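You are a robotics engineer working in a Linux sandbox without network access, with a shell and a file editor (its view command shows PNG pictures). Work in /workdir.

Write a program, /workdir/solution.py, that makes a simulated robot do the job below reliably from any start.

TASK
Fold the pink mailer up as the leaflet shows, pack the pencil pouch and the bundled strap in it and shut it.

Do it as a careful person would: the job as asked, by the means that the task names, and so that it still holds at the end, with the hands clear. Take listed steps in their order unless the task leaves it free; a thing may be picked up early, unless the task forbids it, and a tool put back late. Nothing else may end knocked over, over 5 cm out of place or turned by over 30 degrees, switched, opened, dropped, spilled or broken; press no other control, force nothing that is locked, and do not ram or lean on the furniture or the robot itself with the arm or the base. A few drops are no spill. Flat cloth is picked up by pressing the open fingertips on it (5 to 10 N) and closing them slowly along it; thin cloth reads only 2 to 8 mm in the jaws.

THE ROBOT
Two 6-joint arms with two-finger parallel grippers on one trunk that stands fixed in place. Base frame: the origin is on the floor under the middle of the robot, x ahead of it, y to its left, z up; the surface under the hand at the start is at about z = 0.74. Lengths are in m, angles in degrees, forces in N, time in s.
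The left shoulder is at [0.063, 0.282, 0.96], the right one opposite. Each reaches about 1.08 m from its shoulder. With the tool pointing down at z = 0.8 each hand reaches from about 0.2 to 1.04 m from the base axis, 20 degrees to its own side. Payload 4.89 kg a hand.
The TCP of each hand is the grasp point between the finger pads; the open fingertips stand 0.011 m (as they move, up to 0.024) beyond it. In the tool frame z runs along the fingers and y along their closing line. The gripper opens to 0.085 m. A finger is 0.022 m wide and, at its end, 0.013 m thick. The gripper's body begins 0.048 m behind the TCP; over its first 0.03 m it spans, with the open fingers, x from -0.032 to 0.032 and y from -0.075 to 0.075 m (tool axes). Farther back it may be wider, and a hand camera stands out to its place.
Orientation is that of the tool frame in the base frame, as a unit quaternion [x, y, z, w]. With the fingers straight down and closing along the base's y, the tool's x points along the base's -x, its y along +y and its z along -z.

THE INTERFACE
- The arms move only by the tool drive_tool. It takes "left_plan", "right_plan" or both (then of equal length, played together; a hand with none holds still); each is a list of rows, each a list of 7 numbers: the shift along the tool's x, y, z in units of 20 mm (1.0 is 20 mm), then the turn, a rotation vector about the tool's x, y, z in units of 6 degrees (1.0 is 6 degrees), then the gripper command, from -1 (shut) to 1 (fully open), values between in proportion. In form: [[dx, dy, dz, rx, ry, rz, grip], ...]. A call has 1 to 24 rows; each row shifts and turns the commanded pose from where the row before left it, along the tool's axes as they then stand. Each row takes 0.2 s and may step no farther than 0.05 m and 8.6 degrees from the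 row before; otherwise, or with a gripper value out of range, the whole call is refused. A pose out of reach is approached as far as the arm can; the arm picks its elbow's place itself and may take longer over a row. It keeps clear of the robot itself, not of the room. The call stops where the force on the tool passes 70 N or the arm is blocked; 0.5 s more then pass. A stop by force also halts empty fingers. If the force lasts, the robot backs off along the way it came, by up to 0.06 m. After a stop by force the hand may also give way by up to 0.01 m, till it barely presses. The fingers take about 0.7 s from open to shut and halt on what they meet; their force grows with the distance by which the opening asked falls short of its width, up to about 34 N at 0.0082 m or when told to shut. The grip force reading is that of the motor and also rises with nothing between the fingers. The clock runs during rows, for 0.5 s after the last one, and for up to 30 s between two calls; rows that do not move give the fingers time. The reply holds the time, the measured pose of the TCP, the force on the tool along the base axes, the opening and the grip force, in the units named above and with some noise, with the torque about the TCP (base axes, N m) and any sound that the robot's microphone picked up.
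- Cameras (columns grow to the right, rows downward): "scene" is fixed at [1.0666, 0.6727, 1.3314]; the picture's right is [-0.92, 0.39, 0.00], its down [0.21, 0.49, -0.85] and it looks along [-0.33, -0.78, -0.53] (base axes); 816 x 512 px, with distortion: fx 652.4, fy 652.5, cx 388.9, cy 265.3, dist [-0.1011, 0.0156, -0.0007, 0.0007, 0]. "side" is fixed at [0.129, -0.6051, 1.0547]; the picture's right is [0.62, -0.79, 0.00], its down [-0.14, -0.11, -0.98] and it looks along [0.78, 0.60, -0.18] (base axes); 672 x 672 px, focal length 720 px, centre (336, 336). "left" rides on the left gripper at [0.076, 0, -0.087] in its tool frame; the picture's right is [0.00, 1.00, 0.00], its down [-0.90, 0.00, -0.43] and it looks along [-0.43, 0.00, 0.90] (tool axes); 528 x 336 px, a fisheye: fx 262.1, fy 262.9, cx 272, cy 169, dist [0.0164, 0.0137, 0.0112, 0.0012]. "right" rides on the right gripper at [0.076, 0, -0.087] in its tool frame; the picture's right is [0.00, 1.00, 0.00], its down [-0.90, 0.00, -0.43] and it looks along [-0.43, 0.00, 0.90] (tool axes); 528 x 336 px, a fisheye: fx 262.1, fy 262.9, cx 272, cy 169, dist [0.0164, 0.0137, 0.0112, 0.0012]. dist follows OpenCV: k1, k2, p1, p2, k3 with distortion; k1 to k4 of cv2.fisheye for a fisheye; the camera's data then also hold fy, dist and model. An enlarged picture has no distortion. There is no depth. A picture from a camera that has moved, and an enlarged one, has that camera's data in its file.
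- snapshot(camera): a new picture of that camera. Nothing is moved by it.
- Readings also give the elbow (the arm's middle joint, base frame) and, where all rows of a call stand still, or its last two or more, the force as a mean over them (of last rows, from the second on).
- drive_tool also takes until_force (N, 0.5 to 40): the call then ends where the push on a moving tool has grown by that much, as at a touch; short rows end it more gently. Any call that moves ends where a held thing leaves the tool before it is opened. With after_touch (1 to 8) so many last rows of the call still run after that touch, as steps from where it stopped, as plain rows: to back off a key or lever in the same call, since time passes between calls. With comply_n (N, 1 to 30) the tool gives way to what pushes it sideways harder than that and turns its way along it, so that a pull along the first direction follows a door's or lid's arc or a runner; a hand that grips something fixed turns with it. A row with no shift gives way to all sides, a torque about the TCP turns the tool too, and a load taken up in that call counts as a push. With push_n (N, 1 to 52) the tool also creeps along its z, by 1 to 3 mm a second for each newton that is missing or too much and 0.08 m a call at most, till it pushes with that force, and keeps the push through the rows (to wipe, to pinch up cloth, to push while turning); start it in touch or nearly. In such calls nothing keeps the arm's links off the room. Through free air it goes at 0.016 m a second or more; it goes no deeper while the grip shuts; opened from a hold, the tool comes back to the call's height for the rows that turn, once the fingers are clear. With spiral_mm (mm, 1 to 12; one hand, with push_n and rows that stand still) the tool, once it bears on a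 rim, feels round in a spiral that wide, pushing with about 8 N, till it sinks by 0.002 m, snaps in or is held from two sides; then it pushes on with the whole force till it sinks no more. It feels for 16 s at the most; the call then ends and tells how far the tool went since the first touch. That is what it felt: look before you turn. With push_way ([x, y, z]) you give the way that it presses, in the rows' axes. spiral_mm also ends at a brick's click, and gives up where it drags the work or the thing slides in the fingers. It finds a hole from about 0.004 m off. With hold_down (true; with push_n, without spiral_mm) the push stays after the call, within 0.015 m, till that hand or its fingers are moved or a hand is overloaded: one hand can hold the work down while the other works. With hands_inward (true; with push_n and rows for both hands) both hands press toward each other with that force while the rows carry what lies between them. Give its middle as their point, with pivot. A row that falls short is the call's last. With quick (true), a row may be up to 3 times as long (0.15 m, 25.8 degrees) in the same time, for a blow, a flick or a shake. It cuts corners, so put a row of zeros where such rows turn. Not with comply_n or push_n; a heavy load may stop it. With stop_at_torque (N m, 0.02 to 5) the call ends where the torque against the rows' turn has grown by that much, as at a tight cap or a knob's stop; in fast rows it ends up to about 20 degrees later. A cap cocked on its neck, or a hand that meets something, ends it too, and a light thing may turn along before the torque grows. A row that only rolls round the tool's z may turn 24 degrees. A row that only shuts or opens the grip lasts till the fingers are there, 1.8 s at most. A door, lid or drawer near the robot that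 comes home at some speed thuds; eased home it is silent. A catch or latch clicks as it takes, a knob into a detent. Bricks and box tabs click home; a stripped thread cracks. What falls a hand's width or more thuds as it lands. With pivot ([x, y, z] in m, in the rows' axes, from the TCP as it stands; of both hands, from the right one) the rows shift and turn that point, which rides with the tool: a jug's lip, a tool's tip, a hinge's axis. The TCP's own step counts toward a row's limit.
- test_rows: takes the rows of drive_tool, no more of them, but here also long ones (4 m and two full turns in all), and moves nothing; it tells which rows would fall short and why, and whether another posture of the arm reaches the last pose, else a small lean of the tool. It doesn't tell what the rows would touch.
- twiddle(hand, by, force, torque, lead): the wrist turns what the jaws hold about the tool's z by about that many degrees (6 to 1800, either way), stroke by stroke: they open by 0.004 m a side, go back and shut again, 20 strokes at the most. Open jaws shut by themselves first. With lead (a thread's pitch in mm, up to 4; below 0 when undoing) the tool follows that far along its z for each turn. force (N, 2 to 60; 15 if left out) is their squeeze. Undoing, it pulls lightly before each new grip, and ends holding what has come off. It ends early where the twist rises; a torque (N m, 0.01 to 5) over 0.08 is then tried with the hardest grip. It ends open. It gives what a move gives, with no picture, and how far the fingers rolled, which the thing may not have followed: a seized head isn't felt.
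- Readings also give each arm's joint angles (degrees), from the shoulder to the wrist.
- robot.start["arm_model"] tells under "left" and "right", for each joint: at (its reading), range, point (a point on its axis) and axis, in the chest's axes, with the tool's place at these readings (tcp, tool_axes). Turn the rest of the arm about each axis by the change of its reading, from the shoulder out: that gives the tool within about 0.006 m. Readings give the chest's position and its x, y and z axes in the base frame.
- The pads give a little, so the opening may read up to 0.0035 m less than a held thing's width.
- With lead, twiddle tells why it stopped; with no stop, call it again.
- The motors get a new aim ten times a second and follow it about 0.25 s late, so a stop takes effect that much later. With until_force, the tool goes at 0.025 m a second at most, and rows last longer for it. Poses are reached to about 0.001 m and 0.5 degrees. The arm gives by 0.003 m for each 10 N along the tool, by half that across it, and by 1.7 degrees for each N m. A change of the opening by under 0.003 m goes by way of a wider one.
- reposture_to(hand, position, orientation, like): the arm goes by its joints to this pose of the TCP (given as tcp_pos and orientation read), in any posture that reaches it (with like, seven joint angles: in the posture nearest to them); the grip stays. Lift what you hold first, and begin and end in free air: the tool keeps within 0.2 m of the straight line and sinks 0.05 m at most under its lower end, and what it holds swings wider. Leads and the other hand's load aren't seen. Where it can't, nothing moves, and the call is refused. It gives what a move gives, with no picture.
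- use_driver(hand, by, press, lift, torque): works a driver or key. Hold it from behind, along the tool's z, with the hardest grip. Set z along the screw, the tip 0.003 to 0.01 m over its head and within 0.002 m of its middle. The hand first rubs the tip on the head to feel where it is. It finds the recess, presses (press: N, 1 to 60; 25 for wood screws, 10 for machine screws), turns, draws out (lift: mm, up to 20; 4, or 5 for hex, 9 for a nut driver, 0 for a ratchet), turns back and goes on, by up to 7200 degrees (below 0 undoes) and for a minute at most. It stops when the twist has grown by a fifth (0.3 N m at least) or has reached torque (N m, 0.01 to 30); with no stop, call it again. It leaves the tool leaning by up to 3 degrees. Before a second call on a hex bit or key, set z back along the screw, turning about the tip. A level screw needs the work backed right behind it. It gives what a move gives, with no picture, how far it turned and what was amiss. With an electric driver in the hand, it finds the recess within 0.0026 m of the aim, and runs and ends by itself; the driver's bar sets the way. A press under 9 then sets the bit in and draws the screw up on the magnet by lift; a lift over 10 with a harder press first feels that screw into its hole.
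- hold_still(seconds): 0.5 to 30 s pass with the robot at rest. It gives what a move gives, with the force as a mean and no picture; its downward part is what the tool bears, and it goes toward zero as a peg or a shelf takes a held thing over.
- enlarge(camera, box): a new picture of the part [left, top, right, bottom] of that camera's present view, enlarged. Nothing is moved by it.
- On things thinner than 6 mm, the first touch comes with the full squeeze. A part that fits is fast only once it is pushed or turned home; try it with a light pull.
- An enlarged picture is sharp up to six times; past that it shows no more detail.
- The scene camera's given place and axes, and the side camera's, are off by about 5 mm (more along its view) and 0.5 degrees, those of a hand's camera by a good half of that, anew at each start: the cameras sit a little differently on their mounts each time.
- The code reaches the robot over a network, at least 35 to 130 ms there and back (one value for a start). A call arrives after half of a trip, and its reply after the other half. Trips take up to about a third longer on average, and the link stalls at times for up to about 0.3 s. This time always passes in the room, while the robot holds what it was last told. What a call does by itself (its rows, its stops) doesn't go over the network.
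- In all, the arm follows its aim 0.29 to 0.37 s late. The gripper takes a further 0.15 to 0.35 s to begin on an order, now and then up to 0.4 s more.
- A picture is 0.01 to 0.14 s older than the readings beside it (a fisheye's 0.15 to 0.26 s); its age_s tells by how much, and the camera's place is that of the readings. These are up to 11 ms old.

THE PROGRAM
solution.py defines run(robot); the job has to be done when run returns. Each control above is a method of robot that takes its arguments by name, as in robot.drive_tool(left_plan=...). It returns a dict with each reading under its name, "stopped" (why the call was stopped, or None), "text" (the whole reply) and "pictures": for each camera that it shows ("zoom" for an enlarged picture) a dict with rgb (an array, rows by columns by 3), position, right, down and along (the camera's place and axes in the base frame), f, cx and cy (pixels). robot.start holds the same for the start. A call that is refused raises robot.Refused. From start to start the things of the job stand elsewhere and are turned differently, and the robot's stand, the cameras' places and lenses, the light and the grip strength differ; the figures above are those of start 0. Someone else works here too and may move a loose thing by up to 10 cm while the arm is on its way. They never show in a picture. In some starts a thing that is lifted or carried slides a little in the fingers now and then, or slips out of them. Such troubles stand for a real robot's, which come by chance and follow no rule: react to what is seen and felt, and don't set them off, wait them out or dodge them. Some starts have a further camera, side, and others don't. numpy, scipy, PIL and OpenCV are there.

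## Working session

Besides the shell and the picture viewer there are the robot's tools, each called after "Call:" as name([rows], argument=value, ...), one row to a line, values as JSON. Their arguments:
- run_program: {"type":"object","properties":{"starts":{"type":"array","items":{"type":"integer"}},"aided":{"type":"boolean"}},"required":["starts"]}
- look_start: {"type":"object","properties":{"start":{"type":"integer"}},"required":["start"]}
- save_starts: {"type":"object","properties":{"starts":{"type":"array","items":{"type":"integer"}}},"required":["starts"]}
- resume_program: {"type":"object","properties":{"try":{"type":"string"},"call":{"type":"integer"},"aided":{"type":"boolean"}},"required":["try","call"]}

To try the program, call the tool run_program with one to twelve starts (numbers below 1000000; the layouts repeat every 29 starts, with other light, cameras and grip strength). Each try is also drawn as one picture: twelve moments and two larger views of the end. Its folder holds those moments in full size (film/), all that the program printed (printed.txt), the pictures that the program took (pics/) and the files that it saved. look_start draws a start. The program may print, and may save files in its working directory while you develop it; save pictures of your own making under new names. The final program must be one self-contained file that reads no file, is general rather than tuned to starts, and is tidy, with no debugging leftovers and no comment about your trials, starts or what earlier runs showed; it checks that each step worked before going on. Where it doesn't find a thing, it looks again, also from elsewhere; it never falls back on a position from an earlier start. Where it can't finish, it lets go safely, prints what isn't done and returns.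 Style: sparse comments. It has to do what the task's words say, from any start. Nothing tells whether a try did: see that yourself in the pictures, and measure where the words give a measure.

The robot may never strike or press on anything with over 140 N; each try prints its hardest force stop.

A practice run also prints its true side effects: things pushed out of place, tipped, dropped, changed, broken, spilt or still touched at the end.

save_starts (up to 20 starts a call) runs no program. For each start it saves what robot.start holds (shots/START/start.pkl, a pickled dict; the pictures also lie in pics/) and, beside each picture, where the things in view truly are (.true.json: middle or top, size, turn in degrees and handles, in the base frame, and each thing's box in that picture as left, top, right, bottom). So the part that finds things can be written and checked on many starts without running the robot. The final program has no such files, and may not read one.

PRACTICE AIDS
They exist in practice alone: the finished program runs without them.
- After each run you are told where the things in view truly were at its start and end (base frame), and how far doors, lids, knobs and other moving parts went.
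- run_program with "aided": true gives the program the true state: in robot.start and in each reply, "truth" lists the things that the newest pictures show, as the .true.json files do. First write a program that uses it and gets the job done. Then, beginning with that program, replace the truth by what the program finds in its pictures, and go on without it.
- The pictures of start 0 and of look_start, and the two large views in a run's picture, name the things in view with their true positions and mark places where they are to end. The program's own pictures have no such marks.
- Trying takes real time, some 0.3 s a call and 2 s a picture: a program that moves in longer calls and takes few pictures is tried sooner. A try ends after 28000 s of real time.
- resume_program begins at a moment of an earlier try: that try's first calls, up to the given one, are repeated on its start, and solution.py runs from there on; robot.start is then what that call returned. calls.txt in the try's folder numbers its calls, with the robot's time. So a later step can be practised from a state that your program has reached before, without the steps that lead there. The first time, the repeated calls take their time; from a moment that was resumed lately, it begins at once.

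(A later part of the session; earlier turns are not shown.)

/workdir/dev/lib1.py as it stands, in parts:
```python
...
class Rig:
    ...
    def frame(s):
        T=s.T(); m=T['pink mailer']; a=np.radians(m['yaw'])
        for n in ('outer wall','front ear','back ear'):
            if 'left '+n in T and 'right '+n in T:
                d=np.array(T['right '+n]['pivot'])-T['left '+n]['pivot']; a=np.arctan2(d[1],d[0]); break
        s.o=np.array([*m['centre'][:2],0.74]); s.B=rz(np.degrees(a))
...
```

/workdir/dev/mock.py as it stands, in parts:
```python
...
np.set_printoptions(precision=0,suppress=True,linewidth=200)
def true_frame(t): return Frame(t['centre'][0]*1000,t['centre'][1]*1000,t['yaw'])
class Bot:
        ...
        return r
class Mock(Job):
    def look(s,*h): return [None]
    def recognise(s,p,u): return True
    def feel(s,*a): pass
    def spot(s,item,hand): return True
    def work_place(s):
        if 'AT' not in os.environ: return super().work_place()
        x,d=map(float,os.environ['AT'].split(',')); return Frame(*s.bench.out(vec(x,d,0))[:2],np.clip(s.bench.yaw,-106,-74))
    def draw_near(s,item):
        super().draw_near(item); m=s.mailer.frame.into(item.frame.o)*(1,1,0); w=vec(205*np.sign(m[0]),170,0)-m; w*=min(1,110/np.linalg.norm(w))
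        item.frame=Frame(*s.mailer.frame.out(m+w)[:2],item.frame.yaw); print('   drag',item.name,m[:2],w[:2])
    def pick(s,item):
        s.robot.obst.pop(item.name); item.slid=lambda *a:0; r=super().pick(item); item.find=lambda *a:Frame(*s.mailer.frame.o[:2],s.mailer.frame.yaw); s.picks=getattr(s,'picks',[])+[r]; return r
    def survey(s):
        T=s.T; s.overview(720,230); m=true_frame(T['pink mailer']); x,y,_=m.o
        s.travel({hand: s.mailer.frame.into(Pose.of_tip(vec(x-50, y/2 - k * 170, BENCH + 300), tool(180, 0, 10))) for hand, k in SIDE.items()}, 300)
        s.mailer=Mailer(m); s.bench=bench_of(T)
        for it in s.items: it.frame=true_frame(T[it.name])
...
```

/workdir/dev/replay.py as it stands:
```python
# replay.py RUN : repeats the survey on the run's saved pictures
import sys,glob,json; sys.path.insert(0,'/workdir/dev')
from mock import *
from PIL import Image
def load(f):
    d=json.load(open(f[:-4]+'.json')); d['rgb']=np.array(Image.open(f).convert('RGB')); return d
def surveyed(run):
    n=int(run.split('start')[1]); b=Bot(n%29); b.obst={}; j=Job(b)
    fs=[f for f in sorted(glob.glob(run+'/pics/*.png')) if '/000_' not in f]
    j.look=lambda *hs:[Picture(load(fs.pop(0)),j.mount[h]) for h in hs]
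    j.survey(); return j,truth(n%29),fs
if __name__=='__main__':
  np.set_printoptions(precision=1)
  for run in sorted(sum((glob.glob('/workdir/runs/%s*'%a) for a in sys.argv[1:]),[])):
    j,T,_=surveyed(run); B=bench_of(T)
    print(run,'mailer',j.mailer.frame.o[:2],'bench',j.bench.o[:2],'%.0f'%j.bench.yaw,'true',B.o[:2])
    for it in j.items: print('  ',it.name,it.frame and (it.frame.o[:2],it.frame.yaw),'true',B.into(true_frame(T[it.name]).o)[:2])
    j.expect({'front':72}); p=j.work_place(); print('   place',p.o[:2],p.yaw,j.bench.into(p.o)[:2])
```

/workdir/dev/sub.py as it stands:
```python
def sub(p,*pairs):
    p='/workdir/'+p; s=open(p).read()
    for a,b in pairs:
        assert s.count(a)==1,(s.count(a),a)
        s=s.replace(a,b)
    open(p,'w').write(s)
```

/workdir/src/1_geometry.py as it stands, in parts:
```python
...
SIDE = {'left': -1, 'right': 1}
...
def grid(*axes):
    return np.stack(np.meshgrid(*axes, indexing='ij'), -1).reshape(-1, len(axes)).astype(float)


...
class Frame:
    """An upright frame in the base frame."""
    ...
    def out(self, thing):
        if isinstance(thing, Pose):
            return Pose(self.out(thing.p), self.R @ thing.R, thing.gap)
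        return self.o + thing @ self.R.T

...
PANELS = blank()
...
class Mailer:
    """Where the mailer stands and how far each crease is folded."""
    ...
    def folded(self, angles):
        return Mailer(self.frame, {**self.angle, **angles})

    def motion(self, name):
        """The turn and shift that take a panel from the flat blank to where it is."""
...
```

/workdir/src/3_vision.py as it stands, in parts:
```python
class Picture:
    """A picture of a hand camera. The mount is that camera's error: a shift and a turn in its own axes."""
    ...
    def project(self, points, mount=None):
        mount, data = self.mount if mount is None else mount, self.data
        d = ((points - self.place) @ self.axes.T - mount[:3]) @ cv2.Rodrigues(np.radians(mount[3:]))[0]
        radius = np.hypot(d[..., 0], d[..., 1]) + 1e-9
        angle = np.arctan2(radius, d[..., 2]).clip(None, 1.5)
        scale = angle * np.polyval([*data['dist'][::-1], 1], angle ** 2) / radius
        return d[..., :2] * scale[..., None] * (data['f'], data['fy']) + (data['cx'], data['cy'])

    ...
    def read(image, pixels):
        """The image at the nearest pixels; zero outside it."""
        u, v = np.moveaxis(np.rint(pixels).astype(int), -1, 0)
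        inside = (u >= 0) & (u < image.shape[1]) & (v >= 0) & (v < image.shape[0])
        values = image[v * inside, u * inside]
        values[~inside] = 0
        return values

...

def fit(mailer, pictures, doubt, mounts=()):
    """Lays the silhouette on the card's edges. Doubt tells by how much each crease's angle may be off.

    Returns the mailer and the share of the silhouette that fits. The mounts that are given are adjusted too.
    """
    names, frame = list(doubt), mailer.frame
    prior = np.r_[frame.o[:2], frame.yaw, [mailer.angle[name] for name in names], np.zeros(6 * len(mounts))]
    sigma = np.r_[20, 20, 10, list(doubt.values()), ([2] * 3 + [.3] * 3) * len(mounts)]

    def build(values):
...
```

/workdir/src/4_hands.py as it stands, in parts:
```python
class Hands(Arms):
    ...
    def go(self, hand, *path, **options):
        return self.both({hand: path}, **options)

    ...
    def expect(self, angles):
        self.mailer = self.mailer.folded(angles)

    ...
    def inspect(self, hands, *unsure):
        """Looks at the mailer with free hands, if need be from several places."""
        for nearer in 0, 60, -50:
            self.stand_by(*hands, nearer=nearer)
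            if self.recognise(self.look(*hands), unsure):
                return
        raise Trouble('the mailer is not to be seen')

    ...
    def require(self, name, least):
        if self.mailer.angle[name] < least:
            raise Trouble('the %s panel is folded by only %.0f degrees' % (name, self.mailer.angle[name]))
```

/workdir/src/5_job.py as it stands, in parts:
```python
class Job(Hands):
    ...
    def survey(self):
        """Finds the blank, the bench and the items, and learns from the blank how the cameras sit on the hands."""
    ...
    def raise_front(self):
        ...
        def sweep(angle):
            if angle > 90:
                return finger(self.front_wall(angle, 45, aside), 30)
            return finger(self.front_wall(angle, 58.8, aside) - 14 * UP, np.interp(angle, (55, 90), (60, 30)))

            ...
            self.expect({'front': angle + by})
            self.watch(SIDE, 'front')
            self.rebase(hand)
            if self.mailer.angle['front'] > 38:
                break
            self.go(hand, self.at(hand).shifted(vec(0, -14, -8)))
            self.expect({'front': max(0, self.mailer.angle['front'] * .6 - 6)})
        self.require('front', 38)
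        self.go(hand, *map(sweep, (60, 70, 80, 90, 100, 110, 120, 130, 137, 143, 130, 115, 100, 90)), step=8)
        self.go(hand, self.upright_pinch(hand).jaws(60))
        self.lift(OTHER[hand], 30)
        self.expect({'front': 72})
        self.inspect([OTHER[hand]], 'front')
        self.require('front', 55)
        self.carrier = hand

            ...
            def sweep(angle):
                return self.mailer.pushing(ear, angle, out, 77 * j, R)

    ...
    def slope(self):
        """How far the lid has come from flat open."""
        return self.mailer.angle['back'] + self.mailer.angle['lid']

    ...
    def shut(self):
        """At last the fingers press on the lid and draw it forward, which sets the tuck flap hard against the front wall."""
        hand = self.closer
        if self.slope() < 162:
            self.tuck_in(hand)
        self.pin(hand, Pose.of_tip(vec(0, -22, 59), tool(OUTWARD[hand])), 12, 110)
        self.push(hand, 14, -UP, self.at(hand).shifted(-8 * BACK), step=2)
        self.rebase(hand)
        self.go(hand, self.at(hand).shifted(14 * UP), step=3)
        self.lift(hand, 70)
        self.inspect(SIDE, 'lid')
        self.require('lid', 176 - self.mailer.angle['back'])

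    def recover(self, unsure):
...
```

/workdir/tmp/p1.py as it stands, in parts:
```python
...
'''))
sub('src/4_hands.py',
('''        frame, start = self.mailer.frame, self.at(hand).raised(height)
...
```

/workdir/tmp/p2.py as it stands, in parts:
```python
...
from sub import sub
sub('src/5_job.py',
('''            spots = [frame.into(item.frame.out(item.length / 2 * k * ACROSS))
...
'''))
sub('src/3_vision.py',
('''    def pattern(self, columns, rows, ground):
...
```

```bash
cd /workdir; cat > tmp/p3.py <<'E'
import sys; sys.path.insert(0,'dev')
from sub import sub
sub('src/3_vision.py',
('''def fit(mailer, pictures, doubt, mounts=()):
''','''def lid_fold(mailer, pictures):
    """The fold of the shut lid at which its print looks alike from both sides; failing that, the fold as known."""
    def agreement(angle):
        R, shift = mailer.folded({'lid': angle}).motion('lid')
        points = mailer.frame.out(face @ R.T + shift)
        return np.corrcoef([picture.read(ink, picture.project(points)) for picture, ink in zip(pictures, inks)])[0, 1]

    face = grid(np.arange(-66, 67, 1.5), np.arange(126, 206, 1.5), [0])
    inks = [cv2.GaussianBlur(picture.reds[0], (0, 0), 3) - picture.reds[0] for picture in pictures]
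    best = max(range(70, 101), key=agreement)
    return best if agreement(best) > .4 else mailer.angle['lid']


def fit(mailer, pictures, doubt, mounts=()):
'''))
sub('src/4_hands.py',
('''            if self.recognise(self.look(*hands), unsure):
                return
''','''            pictures = self.look(*hands)
            if self.recognise(pictures, unsure):
                return pictures
'''))
sub('src/5_job.py',
('''        self.inspect(SIDE, 'lid')
        self.require('lid', 176 - self.mailer.angle['back'])
''','''        pictures = self.inspect(SIDE, 'lid')
        self.expect({'lid': lid_fold(self.mailer, pictures)})
        self.require('lid', 178 - self.mailer.angle['back'])
'''),
('''        self.go(hand, *map(sweep, (60, 70, 80,''','''        self.go(hand, sweep(60), step=2)
        self.go(hand, *map(sweep, (70, 80,'''))
E
python tmp/p3.py; grep -n "sweep(60)" -A2 src/5_job.py
sed -i "s/    def spot(s,item,hand): return True/&/; s/^class Mock(Job):/lid_fold=lambda m,p:90 if p[0] is None else _lf(m,p)\nclass Mock(Job):/; s/^def true_frame/_lf=lid_fold\ndef true_frame/" dev/mock.py
cat > tmp/lid3.py <<'E'
import sys; sys.path.insert(0,'/workdir/dev')
from replay import *
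for run,at,idx in (('076_start25',(616,-94,-85),-6),('073_start21',(520,-36,-74),-6),('076_start27',(669,14,-83),-2),('073_start20',(670,62,-89),-2)):
    run='/workdir/runs/'+run
    b=Bot(0); b.obst={}; j=Job(b); fs=[f for f in sorted(glob.glob(run+'/pics/*.png')) if '/000_' not in f]; allf=list(fs)
    j.look=lambda *hs:[Picture(load(fs.pop(0)),j.mount[h]) for h in hs]; j.survey()
    for i in range(idx,0,2):
        P=[Picture(load(f),j.mount[h]) for f,h in zip(allf[i:][:2],SIDE)]
        A={k:90. for k in PANELS}; A.update(base=0,front=87,back=89); j.mailer=Mailer(Frame(*at),A); j.recognise(P,['lid'])
        print(run[-11:],i,'%.0f'%j.slope(),89+lid_fold(j.mailer,P))
E
python tmp/lid3.py; python dev/mock.py 3; python dev/build.py retries 12
```

```text
108:        self.go(hand, sweep(60), step=2)
109-        self.go(hand, *map(sweep, (70, 80, 90, 100, 110, 120, 130, 137, 143, 130, 115, 100, 90)), step=8)
110-        self.go(hand, self.upright_pinch(hand).jaws(60))
076_start25 -6 170 184
076_start25 -4 183 184
076_start25 -2 184 184
073_start21 -6 172 184
073_start21 -4 172 184
073_start21 -2 181 184
076_start27 -2 183 184
073_start20 -2 180 184
3 at [665. 110.] -90.0 right [('left', 12, 0), ('right', 0, 0)] calls 251 t487
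     acking the pouch | left box 2 ('fol', ['pack:1281'])
```

Call:
run_program(starts=[53,71,87,94,107,112], aided=true)

```text
start 53: the program ran to its end; ended at 674 s after 332 calls; force stops 0; side effects: none; picture: runs/077_start53/film.png
truly, at the start (base frame, m): pink mailer middle [0.707, 0.104, 0.741], turned -95.0 degrees; pencil pouch middle [0.931, 0.251, 0.749], turned -22.0 degrees; pink mailer inside top [0.711, 0.103, 0.743], turned -95.0 degrees; bundled strap middle [0.885, -0.154, 0.748], turned 151.0 degrees; pink mailer left inner wall middle [0.725, 0.289, 0.741], turned to 0.0 degrees (shut 90.0, open 0.0); pink mailer left wall top middle [0.722, 0.257, 0.741], turned to 0.0 degrees (shut 90.0, open 0.0); pink mailer left outer wall middle [0.719, 0.224, 0.741], turned to -0.0 degrees (shut 90.0, open 0.0); pink mailer left front ear middle [0.636, 0.222, 0.741], turned to -0.0 degrees (shut 90.0, open 0.0); pink mailer left back ear middle [0.8, 0.207, 0.741], turned to 0.0 degrees (shut 90.0, open 0.0); pink mailer front wall middle [0.625, 0.112, 0.741], turned to 0.0 degrees (shut 90.0, open 0.0); pink mailer right inner wall middle [0.69, -0.081, 0.741], turned to 0.0 degrees (shut 90.0, open 0.0); pink mailer left lid wing middle [0.882, 0.189, 0.741], turned to 0.0 degrees (shut 90.0, open 0.0); pivot pin middle [0.715, -0.27, 0.763], turned -90.0 degrees; pink mailer right wall top middle [0.693, -0.049, 0.741], turned to 0.0 degrees (shut 90.0, open 0.0); pink mailer right front ear middle [0.615, 0.001, 0.741], turned to -0.0 degrees (shut 90.0, open 0.0); pink mailer back wall middle [0.791, 0.096, 0.741], turned to -0.0 degrees (shut 90.0, open 0.0)
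truly, at the end (base frame, m): pink mailer middle [0.668, 0.094, 0.741], turned -86.0 degrees; pencil pouch middle [0.662, 0.095, 0.752], turned -85.0 degrees; pink mailer inside top [0.672, 0.094, 0.743], turned -86.0 degrees; bundled strap middle [0.662, 0.094, 0.769], turned -86.0 degrees; pink mailer right wall top middle [0.674, 0.006, 0.8], turned to 90.6 degrees (shut 90.0, open 0.0); pink mailer left wall top middle [0.662, 0.181, 0.8], turned to 92.9 degrees (shut 90.0, open 0.0); pink mailer right outer wall middle [0.674, 0.003, 0.771], turned to 89.5 degrees (shut 90.0, open 0.0); pink mailer right front ear middle [0.642, 0.004, 0.771], turned to 89.4 degrees (shut 90.0, open 0.0); pink mailer left front ear middle [0.63, 0.179, 0.771], turned to 89.4 degrees (shut 90.0, open 0.0); pink mailer left outer wall middle [0.662, 0.184, 0.771], turned to 89.5 degrees (shut 90.0, open 0.0); pivot pin middle [0.715, -0.27, 0.763], turned -90.0 degrees; pink mailer right lid wing middle [0.674, 0.014, 0.777], turned to 89.5 degrees (shut 90.0, open 0.0); pink mailer right inner wall middle [0.674, 0.01, 0.771], turned to 88.7 degrees (shut 90.0, open 0.0); pink mailer left lid wing middle [0.663, 0.173, 0.777], turned to 89.0 degrees (shut 90.0, open 0.0); pink mailer left inner wall middle [0.662, 0.177, 0.771], turned to 86.4 degrees (shut 90.0, open 0.0); pink mailer right back ear middle [0.703, 0.008, 0.769], turned to 89.5 degrees (shut 90.0, open 0.0)
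truly, parts that move: pink mailer left inner wall turns from 90 (shut) to 0 (open) degrees: 0 at the start, 0 to 103.6 on the way, 86.4 at the end; pink mailer left wall top turns from 90 (shut) to 0 (open) degrees: 0 at the start, 0 to 94.3 on the way, 92.9 at the end; pink mailer left outer wall turns from 90 (shut) to 0 (open) degrees: -0 at the start, -0.1 to 90.4 on the way, 89.5 at the end; pink mailer left front ear turns from 90 (shut) to 0 (open) degrees: -0 at the start, -1.2 to 150.9 on the way, 89.4 at the end; pink mailer left back ear turns from 90 (shut) to 0 (open) degrees: 0 at the start, -26.2 to 149.4 on the way, 89.5 at the end; pink mailer front wall turns from 90 (shut) to 0 (open) degrees: 0 at the start, 0 to 95.6 on the way, 86.2 at the end; pink mailer right inner wall turns from 90 (shut) to 0 (open) degrees: 0 at the start, 0 to 109 on the way, 88.7 at the end; pink mailer left lid wing turns from 90 (shut) to 0 (open) degrees: 0 at the start, -1 to 172 on the way, 89 at the end
done box 1.1 -0.4 y-0.5 t0 | lfe=89 lw=89 lo=90 lt=93 li=86 rfe=89 rbe=90 rw=90 ro=90 rt=91 ri=89 wing z [0.777, 0.777]

start 71: the program ran to its end; ended at 692 s after 333 calls; force stops 0; side effects: none; picture: runs/077_start71/film.png
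truly, at the start (base frame, m): pink mailer middle [0.7, -0.094, 0.741], turned -110.0 degrees; pencil pouch middle [0.934, 0.052, 0.749], turned -22.0 degrees; pink mailer inside top [0.704, -0.095, 0.743], turned -110.0 degrees; bundled strap middle [0.833, -0.37, 0.748], turned 101.0 degrees; pink mailer left front ear middle [0.662, 0.039, 0.741], turned to -0.0 degrees (shut 90.0, open 0.0); pink mailer left inner wall middle [0.765, 0.08, 0.741], turned to 0.0 degrees (shut 90.0, open 0.0); pink mailer left wall top middle [0.754, 0.05, 0.741], turned to 0.0 degrees (shut 90.0, open 0.0); pivot pin middle [0.715, -0.47, 0.763], turned -90.0 degrees; pink mailer left outer wall middle [0.742, 0.019, 0.741], turned to -0.0 degrees (shut 90.0, open 0.0); pink mailer right inner wall middle [0.636, -0.268, 0.741], turned to 0.0 degrees (shut 90.0, open 0.0); pink mailer right wall top middle [0.647, -0.237, 0.741], turned to 0.0 degrees (shut 90.0, open 0.0); ball grip middle [0.715, -0.555, 0.758], turned -90.0 degrees; return spring middle [0.785, -0.47, 0.755], turned -90.0 degrees; pink mailer right outer wall middle [0.658, -0.207, 0.741], turned to -0.0 degrees (shut 90.0, open 0.0); pink mailer front wall middle [0.622, -0.065, 0.741], turned to 0.0 degrees (shut 90.0, open 0.0); pink mailer left back ear middle [0.816, -0.018, 0.741], turned to 0.0 degrees (shut 90.0, open 0.0)
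truly, at the end (base frame, m): pink mailer middle [0.662, -0.097, 0.741], turned -87.0 degrees; pencil pouch middle [0.657, -0.094, 0.752], turned -87.0 degrees; pink mailer inside top [0.666, -0.097, 0.743], turned -87.0 degrees; bundled strap middle [0.656, -0.099, 0.769], turned -87.0 degrees; pink mailer right wall top middle [0.666, -0.185, 0.8], turned to 94.0 degrees (shut 90.0, open 0.0); pink mailer left wall top middle [0.658, -0.009, 0.8], turned to 90.9 degrees (shut 90.0, open 0.0); pink mailer right outer wall middle [0.666, -0.188, 0.771], turned to 89.5 degrees (shut 90.0, open 0.0); pink mailer right front ear middle [0.634, -0.186, 0.771], turned to 89.4 degrees (shut 90.0, open 0.0); pink mailer left front ear middle [0.626, -0.011, 0.771], turned to 89.4 degrees (shut 90.0, open 0.0); pink mailer left outer wall middle [0.658, -0.006, 0.771], turned to 89.5 degrees (shut 90.0, open 0.0); pink mailer right lid wing middle [0.666, -0.177, 0.777], turned to 88.8 degrees (shut 90.0, open 0.0); pink mailer right inner wall middle [0.666, -0.181, 0.771], turned to 85.4 degrees (shut 90.0, open 0.0); pink mailer left lid wing middle [0.659, -0.017, 0.777], turned to 89.5 degrees (shut 90.0, open 0.0); pink mailer left inner wall middle [0.658, -0.013, 0.771], turned to 88.4 degrees (shut 90.0, open 0.0); pink mailer right back ear middle [0.696, -0.183, 0.769], turned to 89.5 degrees (shut 90.0, open 0.0); pink mailer left back ear middle [0.688, -0.008, 0.769], turned to 89.5 degrees (shut 90.0, open 0.0)
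truly, parts that move: pink mailer left front ear turns from 90 (shut) to 0 (open) degrees: -0 at the start, -1.2 to 156.4 on the way, 89.4 at the end; pink mailer left inner wall turns from 90 (shut) to 0 (open) degrees: 0 at the start, 0 to 108.9 on the way, 88.4 at the end; pink mailer left wall top turns from 90 (shut) to 0 (open) degrees: 0 at the start, 0 to 93.9 on the way, 90.9 at the end; pink mailer left outer wall turns from 90 (shut) to 0 (open) degrees: -0 at the start, -0.1 to 90.5 on the way, 89.5 at the end; pink mailer right inner wall turns from 90 (shut) to 0 (open) degrees: 0 at the start, 0 to 109.2 on the way, 85.4 at the end; pink mailer right wall top turns from 90 (shut) to 0 (open) degrees: 0 at the start, 0 to 95 on the way, 94 at the end; pink mailer right outer wall turns from 90 (shut) to 0 (open) degrees: -0 at the start, -0 to 90.4 on the way, 89.5 at the end; pink mailer front wall turns from 90 (shut) to 0 (open) degrees: 0 at the start, 0 to 97.3 on the way, 86.5 at the end
done box -0.5 0.1 y-0.4 t0 | lfe=89 lbe=90 lw=90 lo=90 lt=91 li=88 rfe=89 rbe=90 rw=89 ro=90 rt=94 ri=85 wing z [0.777, 0.777]

start 87: the program ran to its end; ended at 745 s after 342 calls; force stops 0; side effects: none; picture: runs/077_start87/film.png
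truly, at the start (base frame, m): pink mailer middle [0.734, -0.047, 0.741], turned -104.0 degrees; pencil pouch middle [0.993, 0.095, 0.749], turned 93.0 degrees; pink mailer inside top [0.738, -0.048, 0.743], turned -104.0 degrees; bundled strap middle [0.948, -0.297, 0.748], turned -100.0 degrees; pivot pin middle [0.715, -0.47, 0.763], turned -90.0 degrees; return spring middle [0.785, -0.47, 0.755], turned -90.0 degrees; ball grip middle [0.715, -0.555, 0.758], turned -90.0 degrees; pink mailer right inner wall middle [0.688, -0.227, 0.741], turned to 0.0 degrees (shut 90.0, open 0.0); press ram middle [0.865, -0.47, 0.791], turned -90.0 degrees; pink mailer left front ear middle [0.682, 0.081, 0.741], turned to -0.0 degrees (shut 90.0, open 0.0); pink mailer right wall top middle [0.696, -0.196, 0.741], turned to 0.0 degrees (shut 90.0, open 0.0); upper die middle [0.785, -0.555, 0.752], turned -90.0 degrees; pink mailer left inner wall middle [0.78, 0.133, 0.741], turned to 0.0 degrees (shut 90.0, open 0.0); pink mailer left wall top middle [0.772, 0.102, 0.741], turned to 0.0 degrees (shut 90.0, open 0.0); pink mailer right outer wall middle [0.704, -0.164, 0.741], turned to -0.0 degrees (shut 90.0, open 0.0); lower die middle [0.865, -0.528, 0.762], turned -90.0 degrees
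truly, at the end (base frame, m): pink mailer middle [0.665, -0.044, 0.741], turned -89.0 degrees; pencil pouch middle [0.657, -0.04, 0.752], turned 92.0 degrees; pink mailer inside top [0.669, -0.044, 0.743], turned -89.0 degrees; bundled strap middle [0.659, -0.043, 0.769], turned -88.0 degrees; pink mailer right wall top middle [0.668, -0.132, 0.801], turned to 89.9 degrees (shut 90.0, open 0.0); pink mailer left wall top middle [0.663, 0.044, 0.8], turned to 91.6 degrees (shut 90.0, open 0.0); pink mailer right outer wall middle [0.668, -0.135, 0.771], turned to 89.5 degrees (shut 90.0, open 0.0); pink mailer left outer wall middle [0.663, 0.047, 0.771], turned to 89.5 degrees (shut 90.0, open 0.0); pink mailer right front ear middle [0.636, -0.132, 0.771], turned to 89.4 degrees (shut 90.0, open 0.0); pink mailer left front ear middle [0.631, 0.043, 0.771], turned to 89.4 degrees (shut 90.0, open 0.0); pink mailer right lid wing middle [0.668, -0.123, 0.777], turned to 89.7 degrees (shut 90.0, open 0.0); pink mailer left lid wing middle [0.664, 0.036, 0.777], turned to 89.0 degrees (shut 90.0, open 0.0); pink mailer right inner wall middle [0.668, -0.128, 0.772], turned to 89.4 degrees (shut 90.0, open 0.0); pink mailer left inner wall middle [0.663, 0.04, 0.771], turned to 87.7 degrees (shut 90.0, open 0.0); pink mailer right back ear middle [0.697, -0.131, 0.769], turned to 89.5 degrees (shut 90.0, open 0.0); pink mailer left back ear middle [0.693, 0.044, 0.769], turned to 89.5 degrees (shut 90.0, open 0.0)
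truly, parts that move: pink mailer right inner wall turns from 90 (shut) to 0 (open) degrees: 0 at the start, 0 to 109.8 on the way, 89.4 at the end; pink mailer left front ear turns from 90 (shut) to 0 (open) degrees: -0 at the start, -1.1 to 158.2 on the way, 89.4 at the end; pink mailer right wall top turns from 90 (shut) to 0 (open) degrees: 0 at the start, 0 to 93.6 on the way, 89.9 at the end; pink mailer left inner wall turns from 90 (shut) to 0 (open) degrees: 0 at the start, 0 to 98.9 on the way, 87.7 at the end; pink mailer left wall top turns from 90 (shut) to 0 (open) degrees: 0 at the start, 0 to 93.2 on the way, 91.6 at the end; pink mailer right outer wall turns from 90 (shut) to 0 (open) degrees: -0 at the start, -0 to 90.4 on the way, 89.5 at the end; pink mailer right back ear turns from 90 (shut) to 0 (open) degrees: 0 at the start, -28.9 to 146.8 on the way, 89.5 at the end; pink mailer right front ear turns from 90 (shut) to 0 (open) degrees: -0 at the start, -1.1 to 152.3 on the way, 89.4 at the end
done box -0.2 -3.5 y0.0 t0 | lfe=89 lbe=90 lw=89 lo=90 lt=92 li=88 rfe=89 rbe=90 rw=90 ro=90 rt=90 ri=89 wing z [0.777, 0.777]

start 94: the program ran to its end; ended at 765 s after 368 calls; force stops 0; side effects: none; picture: runs/077_start94/film.png
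truly, at the start (base frame, m): pink mailer middle [0.736, 0.051, 0.741], turned -123.0 degrees; pencil pouch middle [0.969, 0.155, 0.749], turned 41.0 degrees; pink mailer inside top [0.739, 0.049, 0.743], turned -123.0 degrees; bundled strap middle [0.888, -0.235, 0.748], turned 152.0 degrees; pivot pin middle [0.715, -0.42, 0.763], turned -90.0 degrees; return spring middle [0.785, -0.42, 0.755], turned -90.0 degrees; press ram middle [0.865, -0.42, 0.791], turned -90.0 degrees; pink mailer right inner wall middle [0.635, -0.104, 0.741], turned to 0.0 degrees (shut 90.0, open 0.0); ball grip middle [0.715, -0.505, 0.758], turned -90.0 degrees; pink mailer left front ear middle [0.727, 0.189, 0.741], turned to -0.0 degrees (shut 90.0, open 0.0); pink mailer right wall top middle [0.652, -0.077, 0.741], turned to 0.0 degrees (shut 90.0, open 0.0); pink mailer right back ear middle [0.744, -0.087, 0.741], turned to 0.0 degrees (shut 90.0, open 0.0); upper die middle [0.785, -0.505, 0.752], turned -90.0 degrees; pink mailer right lid wing middle [0.82, -0.124, 0.741], turned to 0.0 degrees (shut 90.0, open 0.0); pink mailer left inner wall middle [0.837, 0.207, 0.741], turned to 0.0 degrees (shut 90.0, open 0.0); pink mailer right outer wall middle [0.67, -0.05, 0.741], turned to -0.0 degrees (shut 90.0, open 0.0)
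truly, at the end (base frame, m): pink mailer middle [0.667, -0.009, 0.741], turned -84.0 degrees; pencil pouch middle [0.659, -0.005, 0.752], turned -84.0 degrees; pink mailer inside top [0.671, -0.008, 0.743], turned -84.0 degrees; bundled strap middle [0.659, -0.01, 0.769], turned -83.0 degrees; pink mailer right wall top middle [0.676, -0.096, 0.8], turned to 90.7 degrees (shut 90.0, open 0.0); pink mailer left wall top middle [0.657, 0.079, 0.8], turned to 91.7 degrees (shut 90.0, open 0.0); pink mailer left front ear middle [0.626, 0.075, 0.771], turned to 89.4 degrees (shut 90.0, open 0.0); pink mailer right outer wall middle [0.677, -0.099, 0.771], turned to 89.5 degrees (shut 90.0, open 0.0); pink mailer left outer wall middle [0.657, 0.082, 0.771], turned to 89.5 degrees (shut 90.0, open 0.0); pink mailer right front ear middle [0.644, -0.099, 0.771], turned to 89.4 degrees (shut 90.0, open 0.0); pink mailer left lid wing middle [0.659, 0.071, 0.777], turned to 89.0 degrees (shut 90.0, open 0.0); pink mailer right lid wing middle [0.676, -0.087, 0.777], turned to 90.3 degrees (shut 90.0, open 0.0); pink mailer right inner wall middle [0.676, -0.092, 0.771], turned to 88.6 degrees (shut 90.0, open 0.0); pink mailer left inner wall middle [0.658, 0.075, 0.771], turned to 87.6 degrees (shut 90.0, open 0.0); pink mailer right back ear middle [0.706, -0.093, 0.769], turned to 89.5 degrees (shut 90.0, open 0.0); pink mailer left back ear middle [0.687, 0.082, 0.769], turned to 89.5 degrees (shut 90.0, open 0.0)
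truly, parts that move: pink mailer right inner wall turns from 90 (shut) to 0 (open) degrees: 0 at the start, 0 to 108.6 on the way, 88.6 at the end; pink mailer left front ear turns from 90 (shut) to 0 (open) degrees: -0 at the start, -1.3 to 160.7 on the way, 89.4 at the end; pink mailer right wall top turns from 90 (shut) to 0 (open) degrees: 0 at the start, 0 to 93.8 on the way, 90.7 at the end; pink mailer right back ear turns from 90 (shut) to 0 (open) degrees: 0 at the start, -25.8 to 148.3 on the way, 89.5 at the end; pink mailer right lid wing turns from 90 (shut) to 0 (open) degrees: 0 at the start, 0 to 172 on the way, 90.3 at the end; pink mailer left inner wall turns from 90 (shut) to 0 (open) degrees: 0 at the start, 0 to 108.8 on the way, 87.6 at the end; pink mailer right outer wall turns from 90 (shut) to 0 (open) degrees: -0 at the start, -0 to 90.4 on the way, 89.5 at the end; pink mailer left wall top turns from 90 (shut) to 0 (open) degrees: 0 at the start, 0 to 94.1 on the way, 91.7 at the end
Trying again, as a finger has met the pencil pouch.
TROUBLE #215 a finger has met the pencil pouch ['<lambda>:801', 'pack:1268', 'pick:1243'] box 0.1 0.2 y-0.1 t0 | l=1 lw=-4 rfe=89 rbe=89 ro=90 rt=92 ri=87
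done box 1.9 0.2 y-0.3 t0 | lfe=89 lbe=90 lw=89 lo=90 lt=92 li=88 rfe=89 rbe=90 rw=90 ro=90 rt=91 ri=89 wing z [0.777, 0.777]

start 107: the program ran to its end; ended at 794 s after 389 calls; force stops 0; side effects: none; picture: runs/077_start107/film.png
truly, at the start (base frame, m): pink mailer middle [0.713, -0.019, 0.741], turned -118.0 degrees; pencil pouch middle [0.84, 0.27, 0.749], turned 11.0 degrees; pink mailer inside top [0.717, -0.021, 0.743], turned -118.0 degrees; bundled strap middle [0.993, -0.169, 0.748], turned -95.0 degrees; pink mailer right inner wall middle [0.628, -0.184, 0.741], turned to 0.0 degrees (shut 90.0, open 0.0); pink mailer right wall top middle [0.643, -0.155, 0.741], turned to 0.0 degrees (shut 90.0, open 0.0); pink mailer right front ear middle [0.589, -0.08, 0.741], turned to -0.0 degrees (shut 90.0, open 0.0); pink mailer right outer wall middle [0.658, -0.126, 0.741], turned to -0.0 degrees (shut 90.0, open 0.0); pivot pin middle [0.715, -0.32, 0.763], turned -90.0 degrees; pink mailer right back ear middle [0.735, -0.155, 0.741], turned to 0.0 degrees (shut 90.0, open 0.0); ball grip middle [0.715, -0.405, 0.758], turned -90.0 degrees; pink mailer front wall middle [0.64, 0.02, 0.741], turned to 0.0 degrees (shut 90.0, open 0.0); return spring middle [0.785, -0.32, 0.755], turned -90.0 degrees; pink mailer right lid wing middle [0.814, -0.185, 0.741], turned to 0.0 degrees (shut 90.0, open 0.0)
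truly, at the end (base frame, m): pink mailer middle [0.663, 0.057, 0.741], turned -88.0 degrees; pencil pouch middle [0.656, 0.058, 0.752], turned -89.0 degrees; pink mailer inside top [0.667, 0.058, 0.743], turned -88.0 degrees; bundled strap middle [0.656, 0.057, 0.769], turned -88.0 degrees; pink mailer left wall top middle [0.66, 0.145, 0.8], turned to 91.9 degrees (shut 90.0, open 0.0); pink mailer right wall top middle [0.666, -0.03, 0.8], turned to 90.8 degrees (shut 90.0, open 0.0); pink mailer right outer wall middle [0.666, -0.034, 0.771], turned to 89.5 degrees (shut 90.0, open 0.0); pink mailer left outer wall middle [0.659, 0.148, 0.771], turned to 89.5 degrees (shut 90.0, open 0.0); pink mailer right front ear middle [0.633, -0.031, 0.771], turned to 89.4 degrees (shut 90.0, open 0.0); pink mailer left front ear middle [0.628, 0.144, 0.771], turned to 89.4 degrees (shut 90.0, open 0.0); pink mailer left lid wing middle [0.661, 0.137, 0.777], turned to 89.0 degrees (shut 90.0, open 0.0); pink mailer right lid wing middle [0.666, -0.022, 0.777], turned to 90.0 degrees (shut 90.0, open 0.0); pink mailer right inner wall middle [0.665, -0.026, 0.771], turned to 88.5 degrees (shut 90.0, open 0.0); pink mailer left inner wall middle [0.66, 0.141, 0.771], turned to 87.4 degrees (shut 90.0, open 0.0); pink mailer right back ear middle [0.695, -0.029, 0.769], turned to 89.5 degrees (shut 90.0, open 0.0); pink mailer left back ear middle [0.689, 0.146, 0.769], turned to 89.5 degrees (shut 90.0, open 0.0)
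truly, parts that move: pink mailer right inner wall turns from 90 (shut) to 0 (open) degrees: 0 at the start, 0 to 109 on the way, 88.5 at the end; pink mailer right wall top turns from 90 (shut) to 0 (open) degrees: 0 at the start, 0 to 93.9 on the way, 90.8 at the end; pink mailer right front ear turns from 90 (shut) to 0 (open) degrees: -0 at the start, -1.1 to 145.9 on the way, 89.4 at the end; pink mailer right outer wall turns from 90 (shut) to 0 (open) degrees: -0 at the start, -0.1 to 90.4 on the way, 89.5 at the end; pink mailer right back ear turns from 90 (shut) to 0 (open) degrees: 0 at the start, -26.7 to 148.2 on the way, 89.5 at the end; pink mailer front wall turns from 90 (shut) to 0 (open) degrees: 0 at the start, 0 to 97.6 on the way, 86.3 at the end; pink mailer right lid wing turns from 90 (shut) to 0 (open) degrees: 0 at the start, 0 to 172 on the way, 90 at the end; pink mailer left inner wall turns from 90 (shut) to 0 (open) degrees: 0 at the start, 0 to 106.1 on the way, 87.4 at the end
Trying again, as a finger has met the pencil pouch.
TROUBLE #223 a finger has met the pencil pouch ['<lambda>:801', 'pack:1268', 'pick:1243'] box 0.1 -0.1 y-0.0 t0 | lbe=89 lo=90 lt=92 li=87 rfe=89 rbe=89 ro=90 rt=92 ri=87
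done box 0.9 0.6 y-0.2 t0 | lfe=89 lbe=90 lw=89 lo=90 lt=92 li=87 rfe=89 rbe=90 rw=90 ro=90 rt=91 ri=88 wing z [0.777, 0.777]

start 112: the program ran to its end; ended at 709 s after 326 calls; force stops 0; side effects: none; picture: runs/077_start112/film.png
truly, at the start (base frame, m): pink mailer middle [0.653, -0.084, 0.741], turned -98.0 degrees; pencil pouch middle [0.899, 0.086, 0.749], turned -178.0 degrees; pink mailer inside top [0.657, -0.084, 0.743], turned -98.0 degrees; bundled strap middle [0.924, -0.305, 0.748], turned 113.0 degrees; press ram middle [0.815, -0.47, 0.791], turned -90.0 degrees; pink mailer right inner wall middle [0.628, -0.268, 0.741], turned to 0.0 degrees (shut 90.0, open 0.0); pivot pin middle [0.665, -0.47, 0.763], turned -90.0 degrees; return spring middle [0.735, -0.47, 0.755], turned -90.0 degrees; pink mailer right wall top middle [0.633, -0.236, 0.741], turned to 0.0 degrees (shut 90.0, open 0.0); pink mailer right outer wall middle [0.637, -0.203, 0.741], turned to -0.0 degrees (shut 90.0, open 0.0); pink mailer right back ear middle [0.72, -0.205, 0.741], turned to 0.0 degrees (shut 90.0, open 0.0); ball grip middle [0.665, -0.555, 0.758], turned -90.0 degrees; pink mailer right lid wing middle [0.804, -0.206, 0.741], turned to 0.0 degrees (shut 90.0, open 0.0); pink mailer right front ear middle [0.557, -0.183, 0.741], turned to -0.0 degrees (shut 90.0, open 0.0); lower die middle [0.815, -0.528, 0.762], turned -90.0 degrees; upper die middle [0.735, -0.555, 0.752], turned -90.0 degrees
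truly, at the end (base frame, m): pink mailer middle [0.621, -0.096, 0.741], turned -90.0 degrees; pencil pouch middle [0.614, -0.096, 0.752], turned 90.0 degrees; pink mailer inside top [0.625, -0.096, 0.743], turned -90.0 degrees; bundled strap middle [0.616, -0.094, 0.769], turned -91.0 degrees; pink mailer right wall top middle [0.62, -0.183, 0.8], turned to 92.7 degrees (shut 90.0, open 0.0); pink mailer left wall top middle [0.621, -0.008, 0.8], turned to 90.9 degrees (shut 90.0, open 0.0); pink mailer right front ear middle [0.588, -0.183, 0.771], turned to 89.4 degrees (shut 90.0, open 0.0); pink mailer right outer wall middle [0.62, -0.187, 0.771], turned to 89.5 degrees (shut 90.0, open 0.0); pink mailer left outer wall middle [0.621, -0.005, 0.771], turned to 89.5 degrees (shut 90.0, open 0.0); pink mailer left front ear middle [0.589, -0.008, 0.771], turned to 89.4 degrees (shut 90.0, open 0.0); pink mailer right lid wing middle [0.621, -0.175, 0.777], turned to 89.0 degrees (shut 90.0, open 0.0); pink mailer left lid wing middle [0.622, -0.016, 0.777], turned to 90.2 degrees (shut 90.0, open 0.0); pink mailer right inner wall middle [0.62, -0.179, 0.771], turned to 86.6 degrees (shut 90.0, open 0.0); pink mailer left inner wall middle [0.621, -0.012, 0.771], turned to 88.4 degrees (shut 90.0, open 0.0); pink mailer left back ear middle [0.651, -0.008, 0.769], turned to 89.5 degrees (shut 90.0, open 0.0); pink mailer right back ear middle [0.65, -0.183, 0.769], turned to 89.5 degrees (shut 90.0, open 0.0)
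truly, parts that move: pink mailer right inner wall turns from 90 (shut) to 0 (open) degrees: 0 at the start, 0 to 109.5 on the way, 86.6 at the end; pink mailer right wall top turns from 90 (shut) to 0 (open) degrees: 0 at the start, 0 to 94.5 on the way, 92.7 at the end; pink mailer right outer wall turns from 90 (shut) to 0 (open) degrees: -0 at the start, -0 to 90.4 on the way, 89.5 at the end; pink mailer right back ear turns from 90 (shut) to 0 (open) degrees: 0 at the start, -30 to 142.6 on the way, 89.5 at the end; pink mailer right lid wing turns from 90 (shut) to 0 (open) degrees: 0 at the start, -1.7 to 164.6 on the way, 89 at the end; pink mailer right front ear turns from 90 (shut) to 0 (open) degrees: -0 at the start, -1.4 to 153.8 on the way, 89.4 at the end; pink mailer back wall turns from 90 (shut) to 0 (open) degrees: -0 at the start, -0 to 152.3 on the way, 91.3 at the end; pink mailer left inner wall turns from 90 (shut) to 0 (open) degrees: 0 at the start, 0 to 108.6 on the way, 88.4 at the end
done box -0.2 -3.9 y0.4 t0 | lfe=89 lbe=90 lw=90 lo=90 lt=91 li=88 rfe=89 rbe=90 rw=89 ro=90 rt=93 ri=87 wing z [0.777, 0.777]
```

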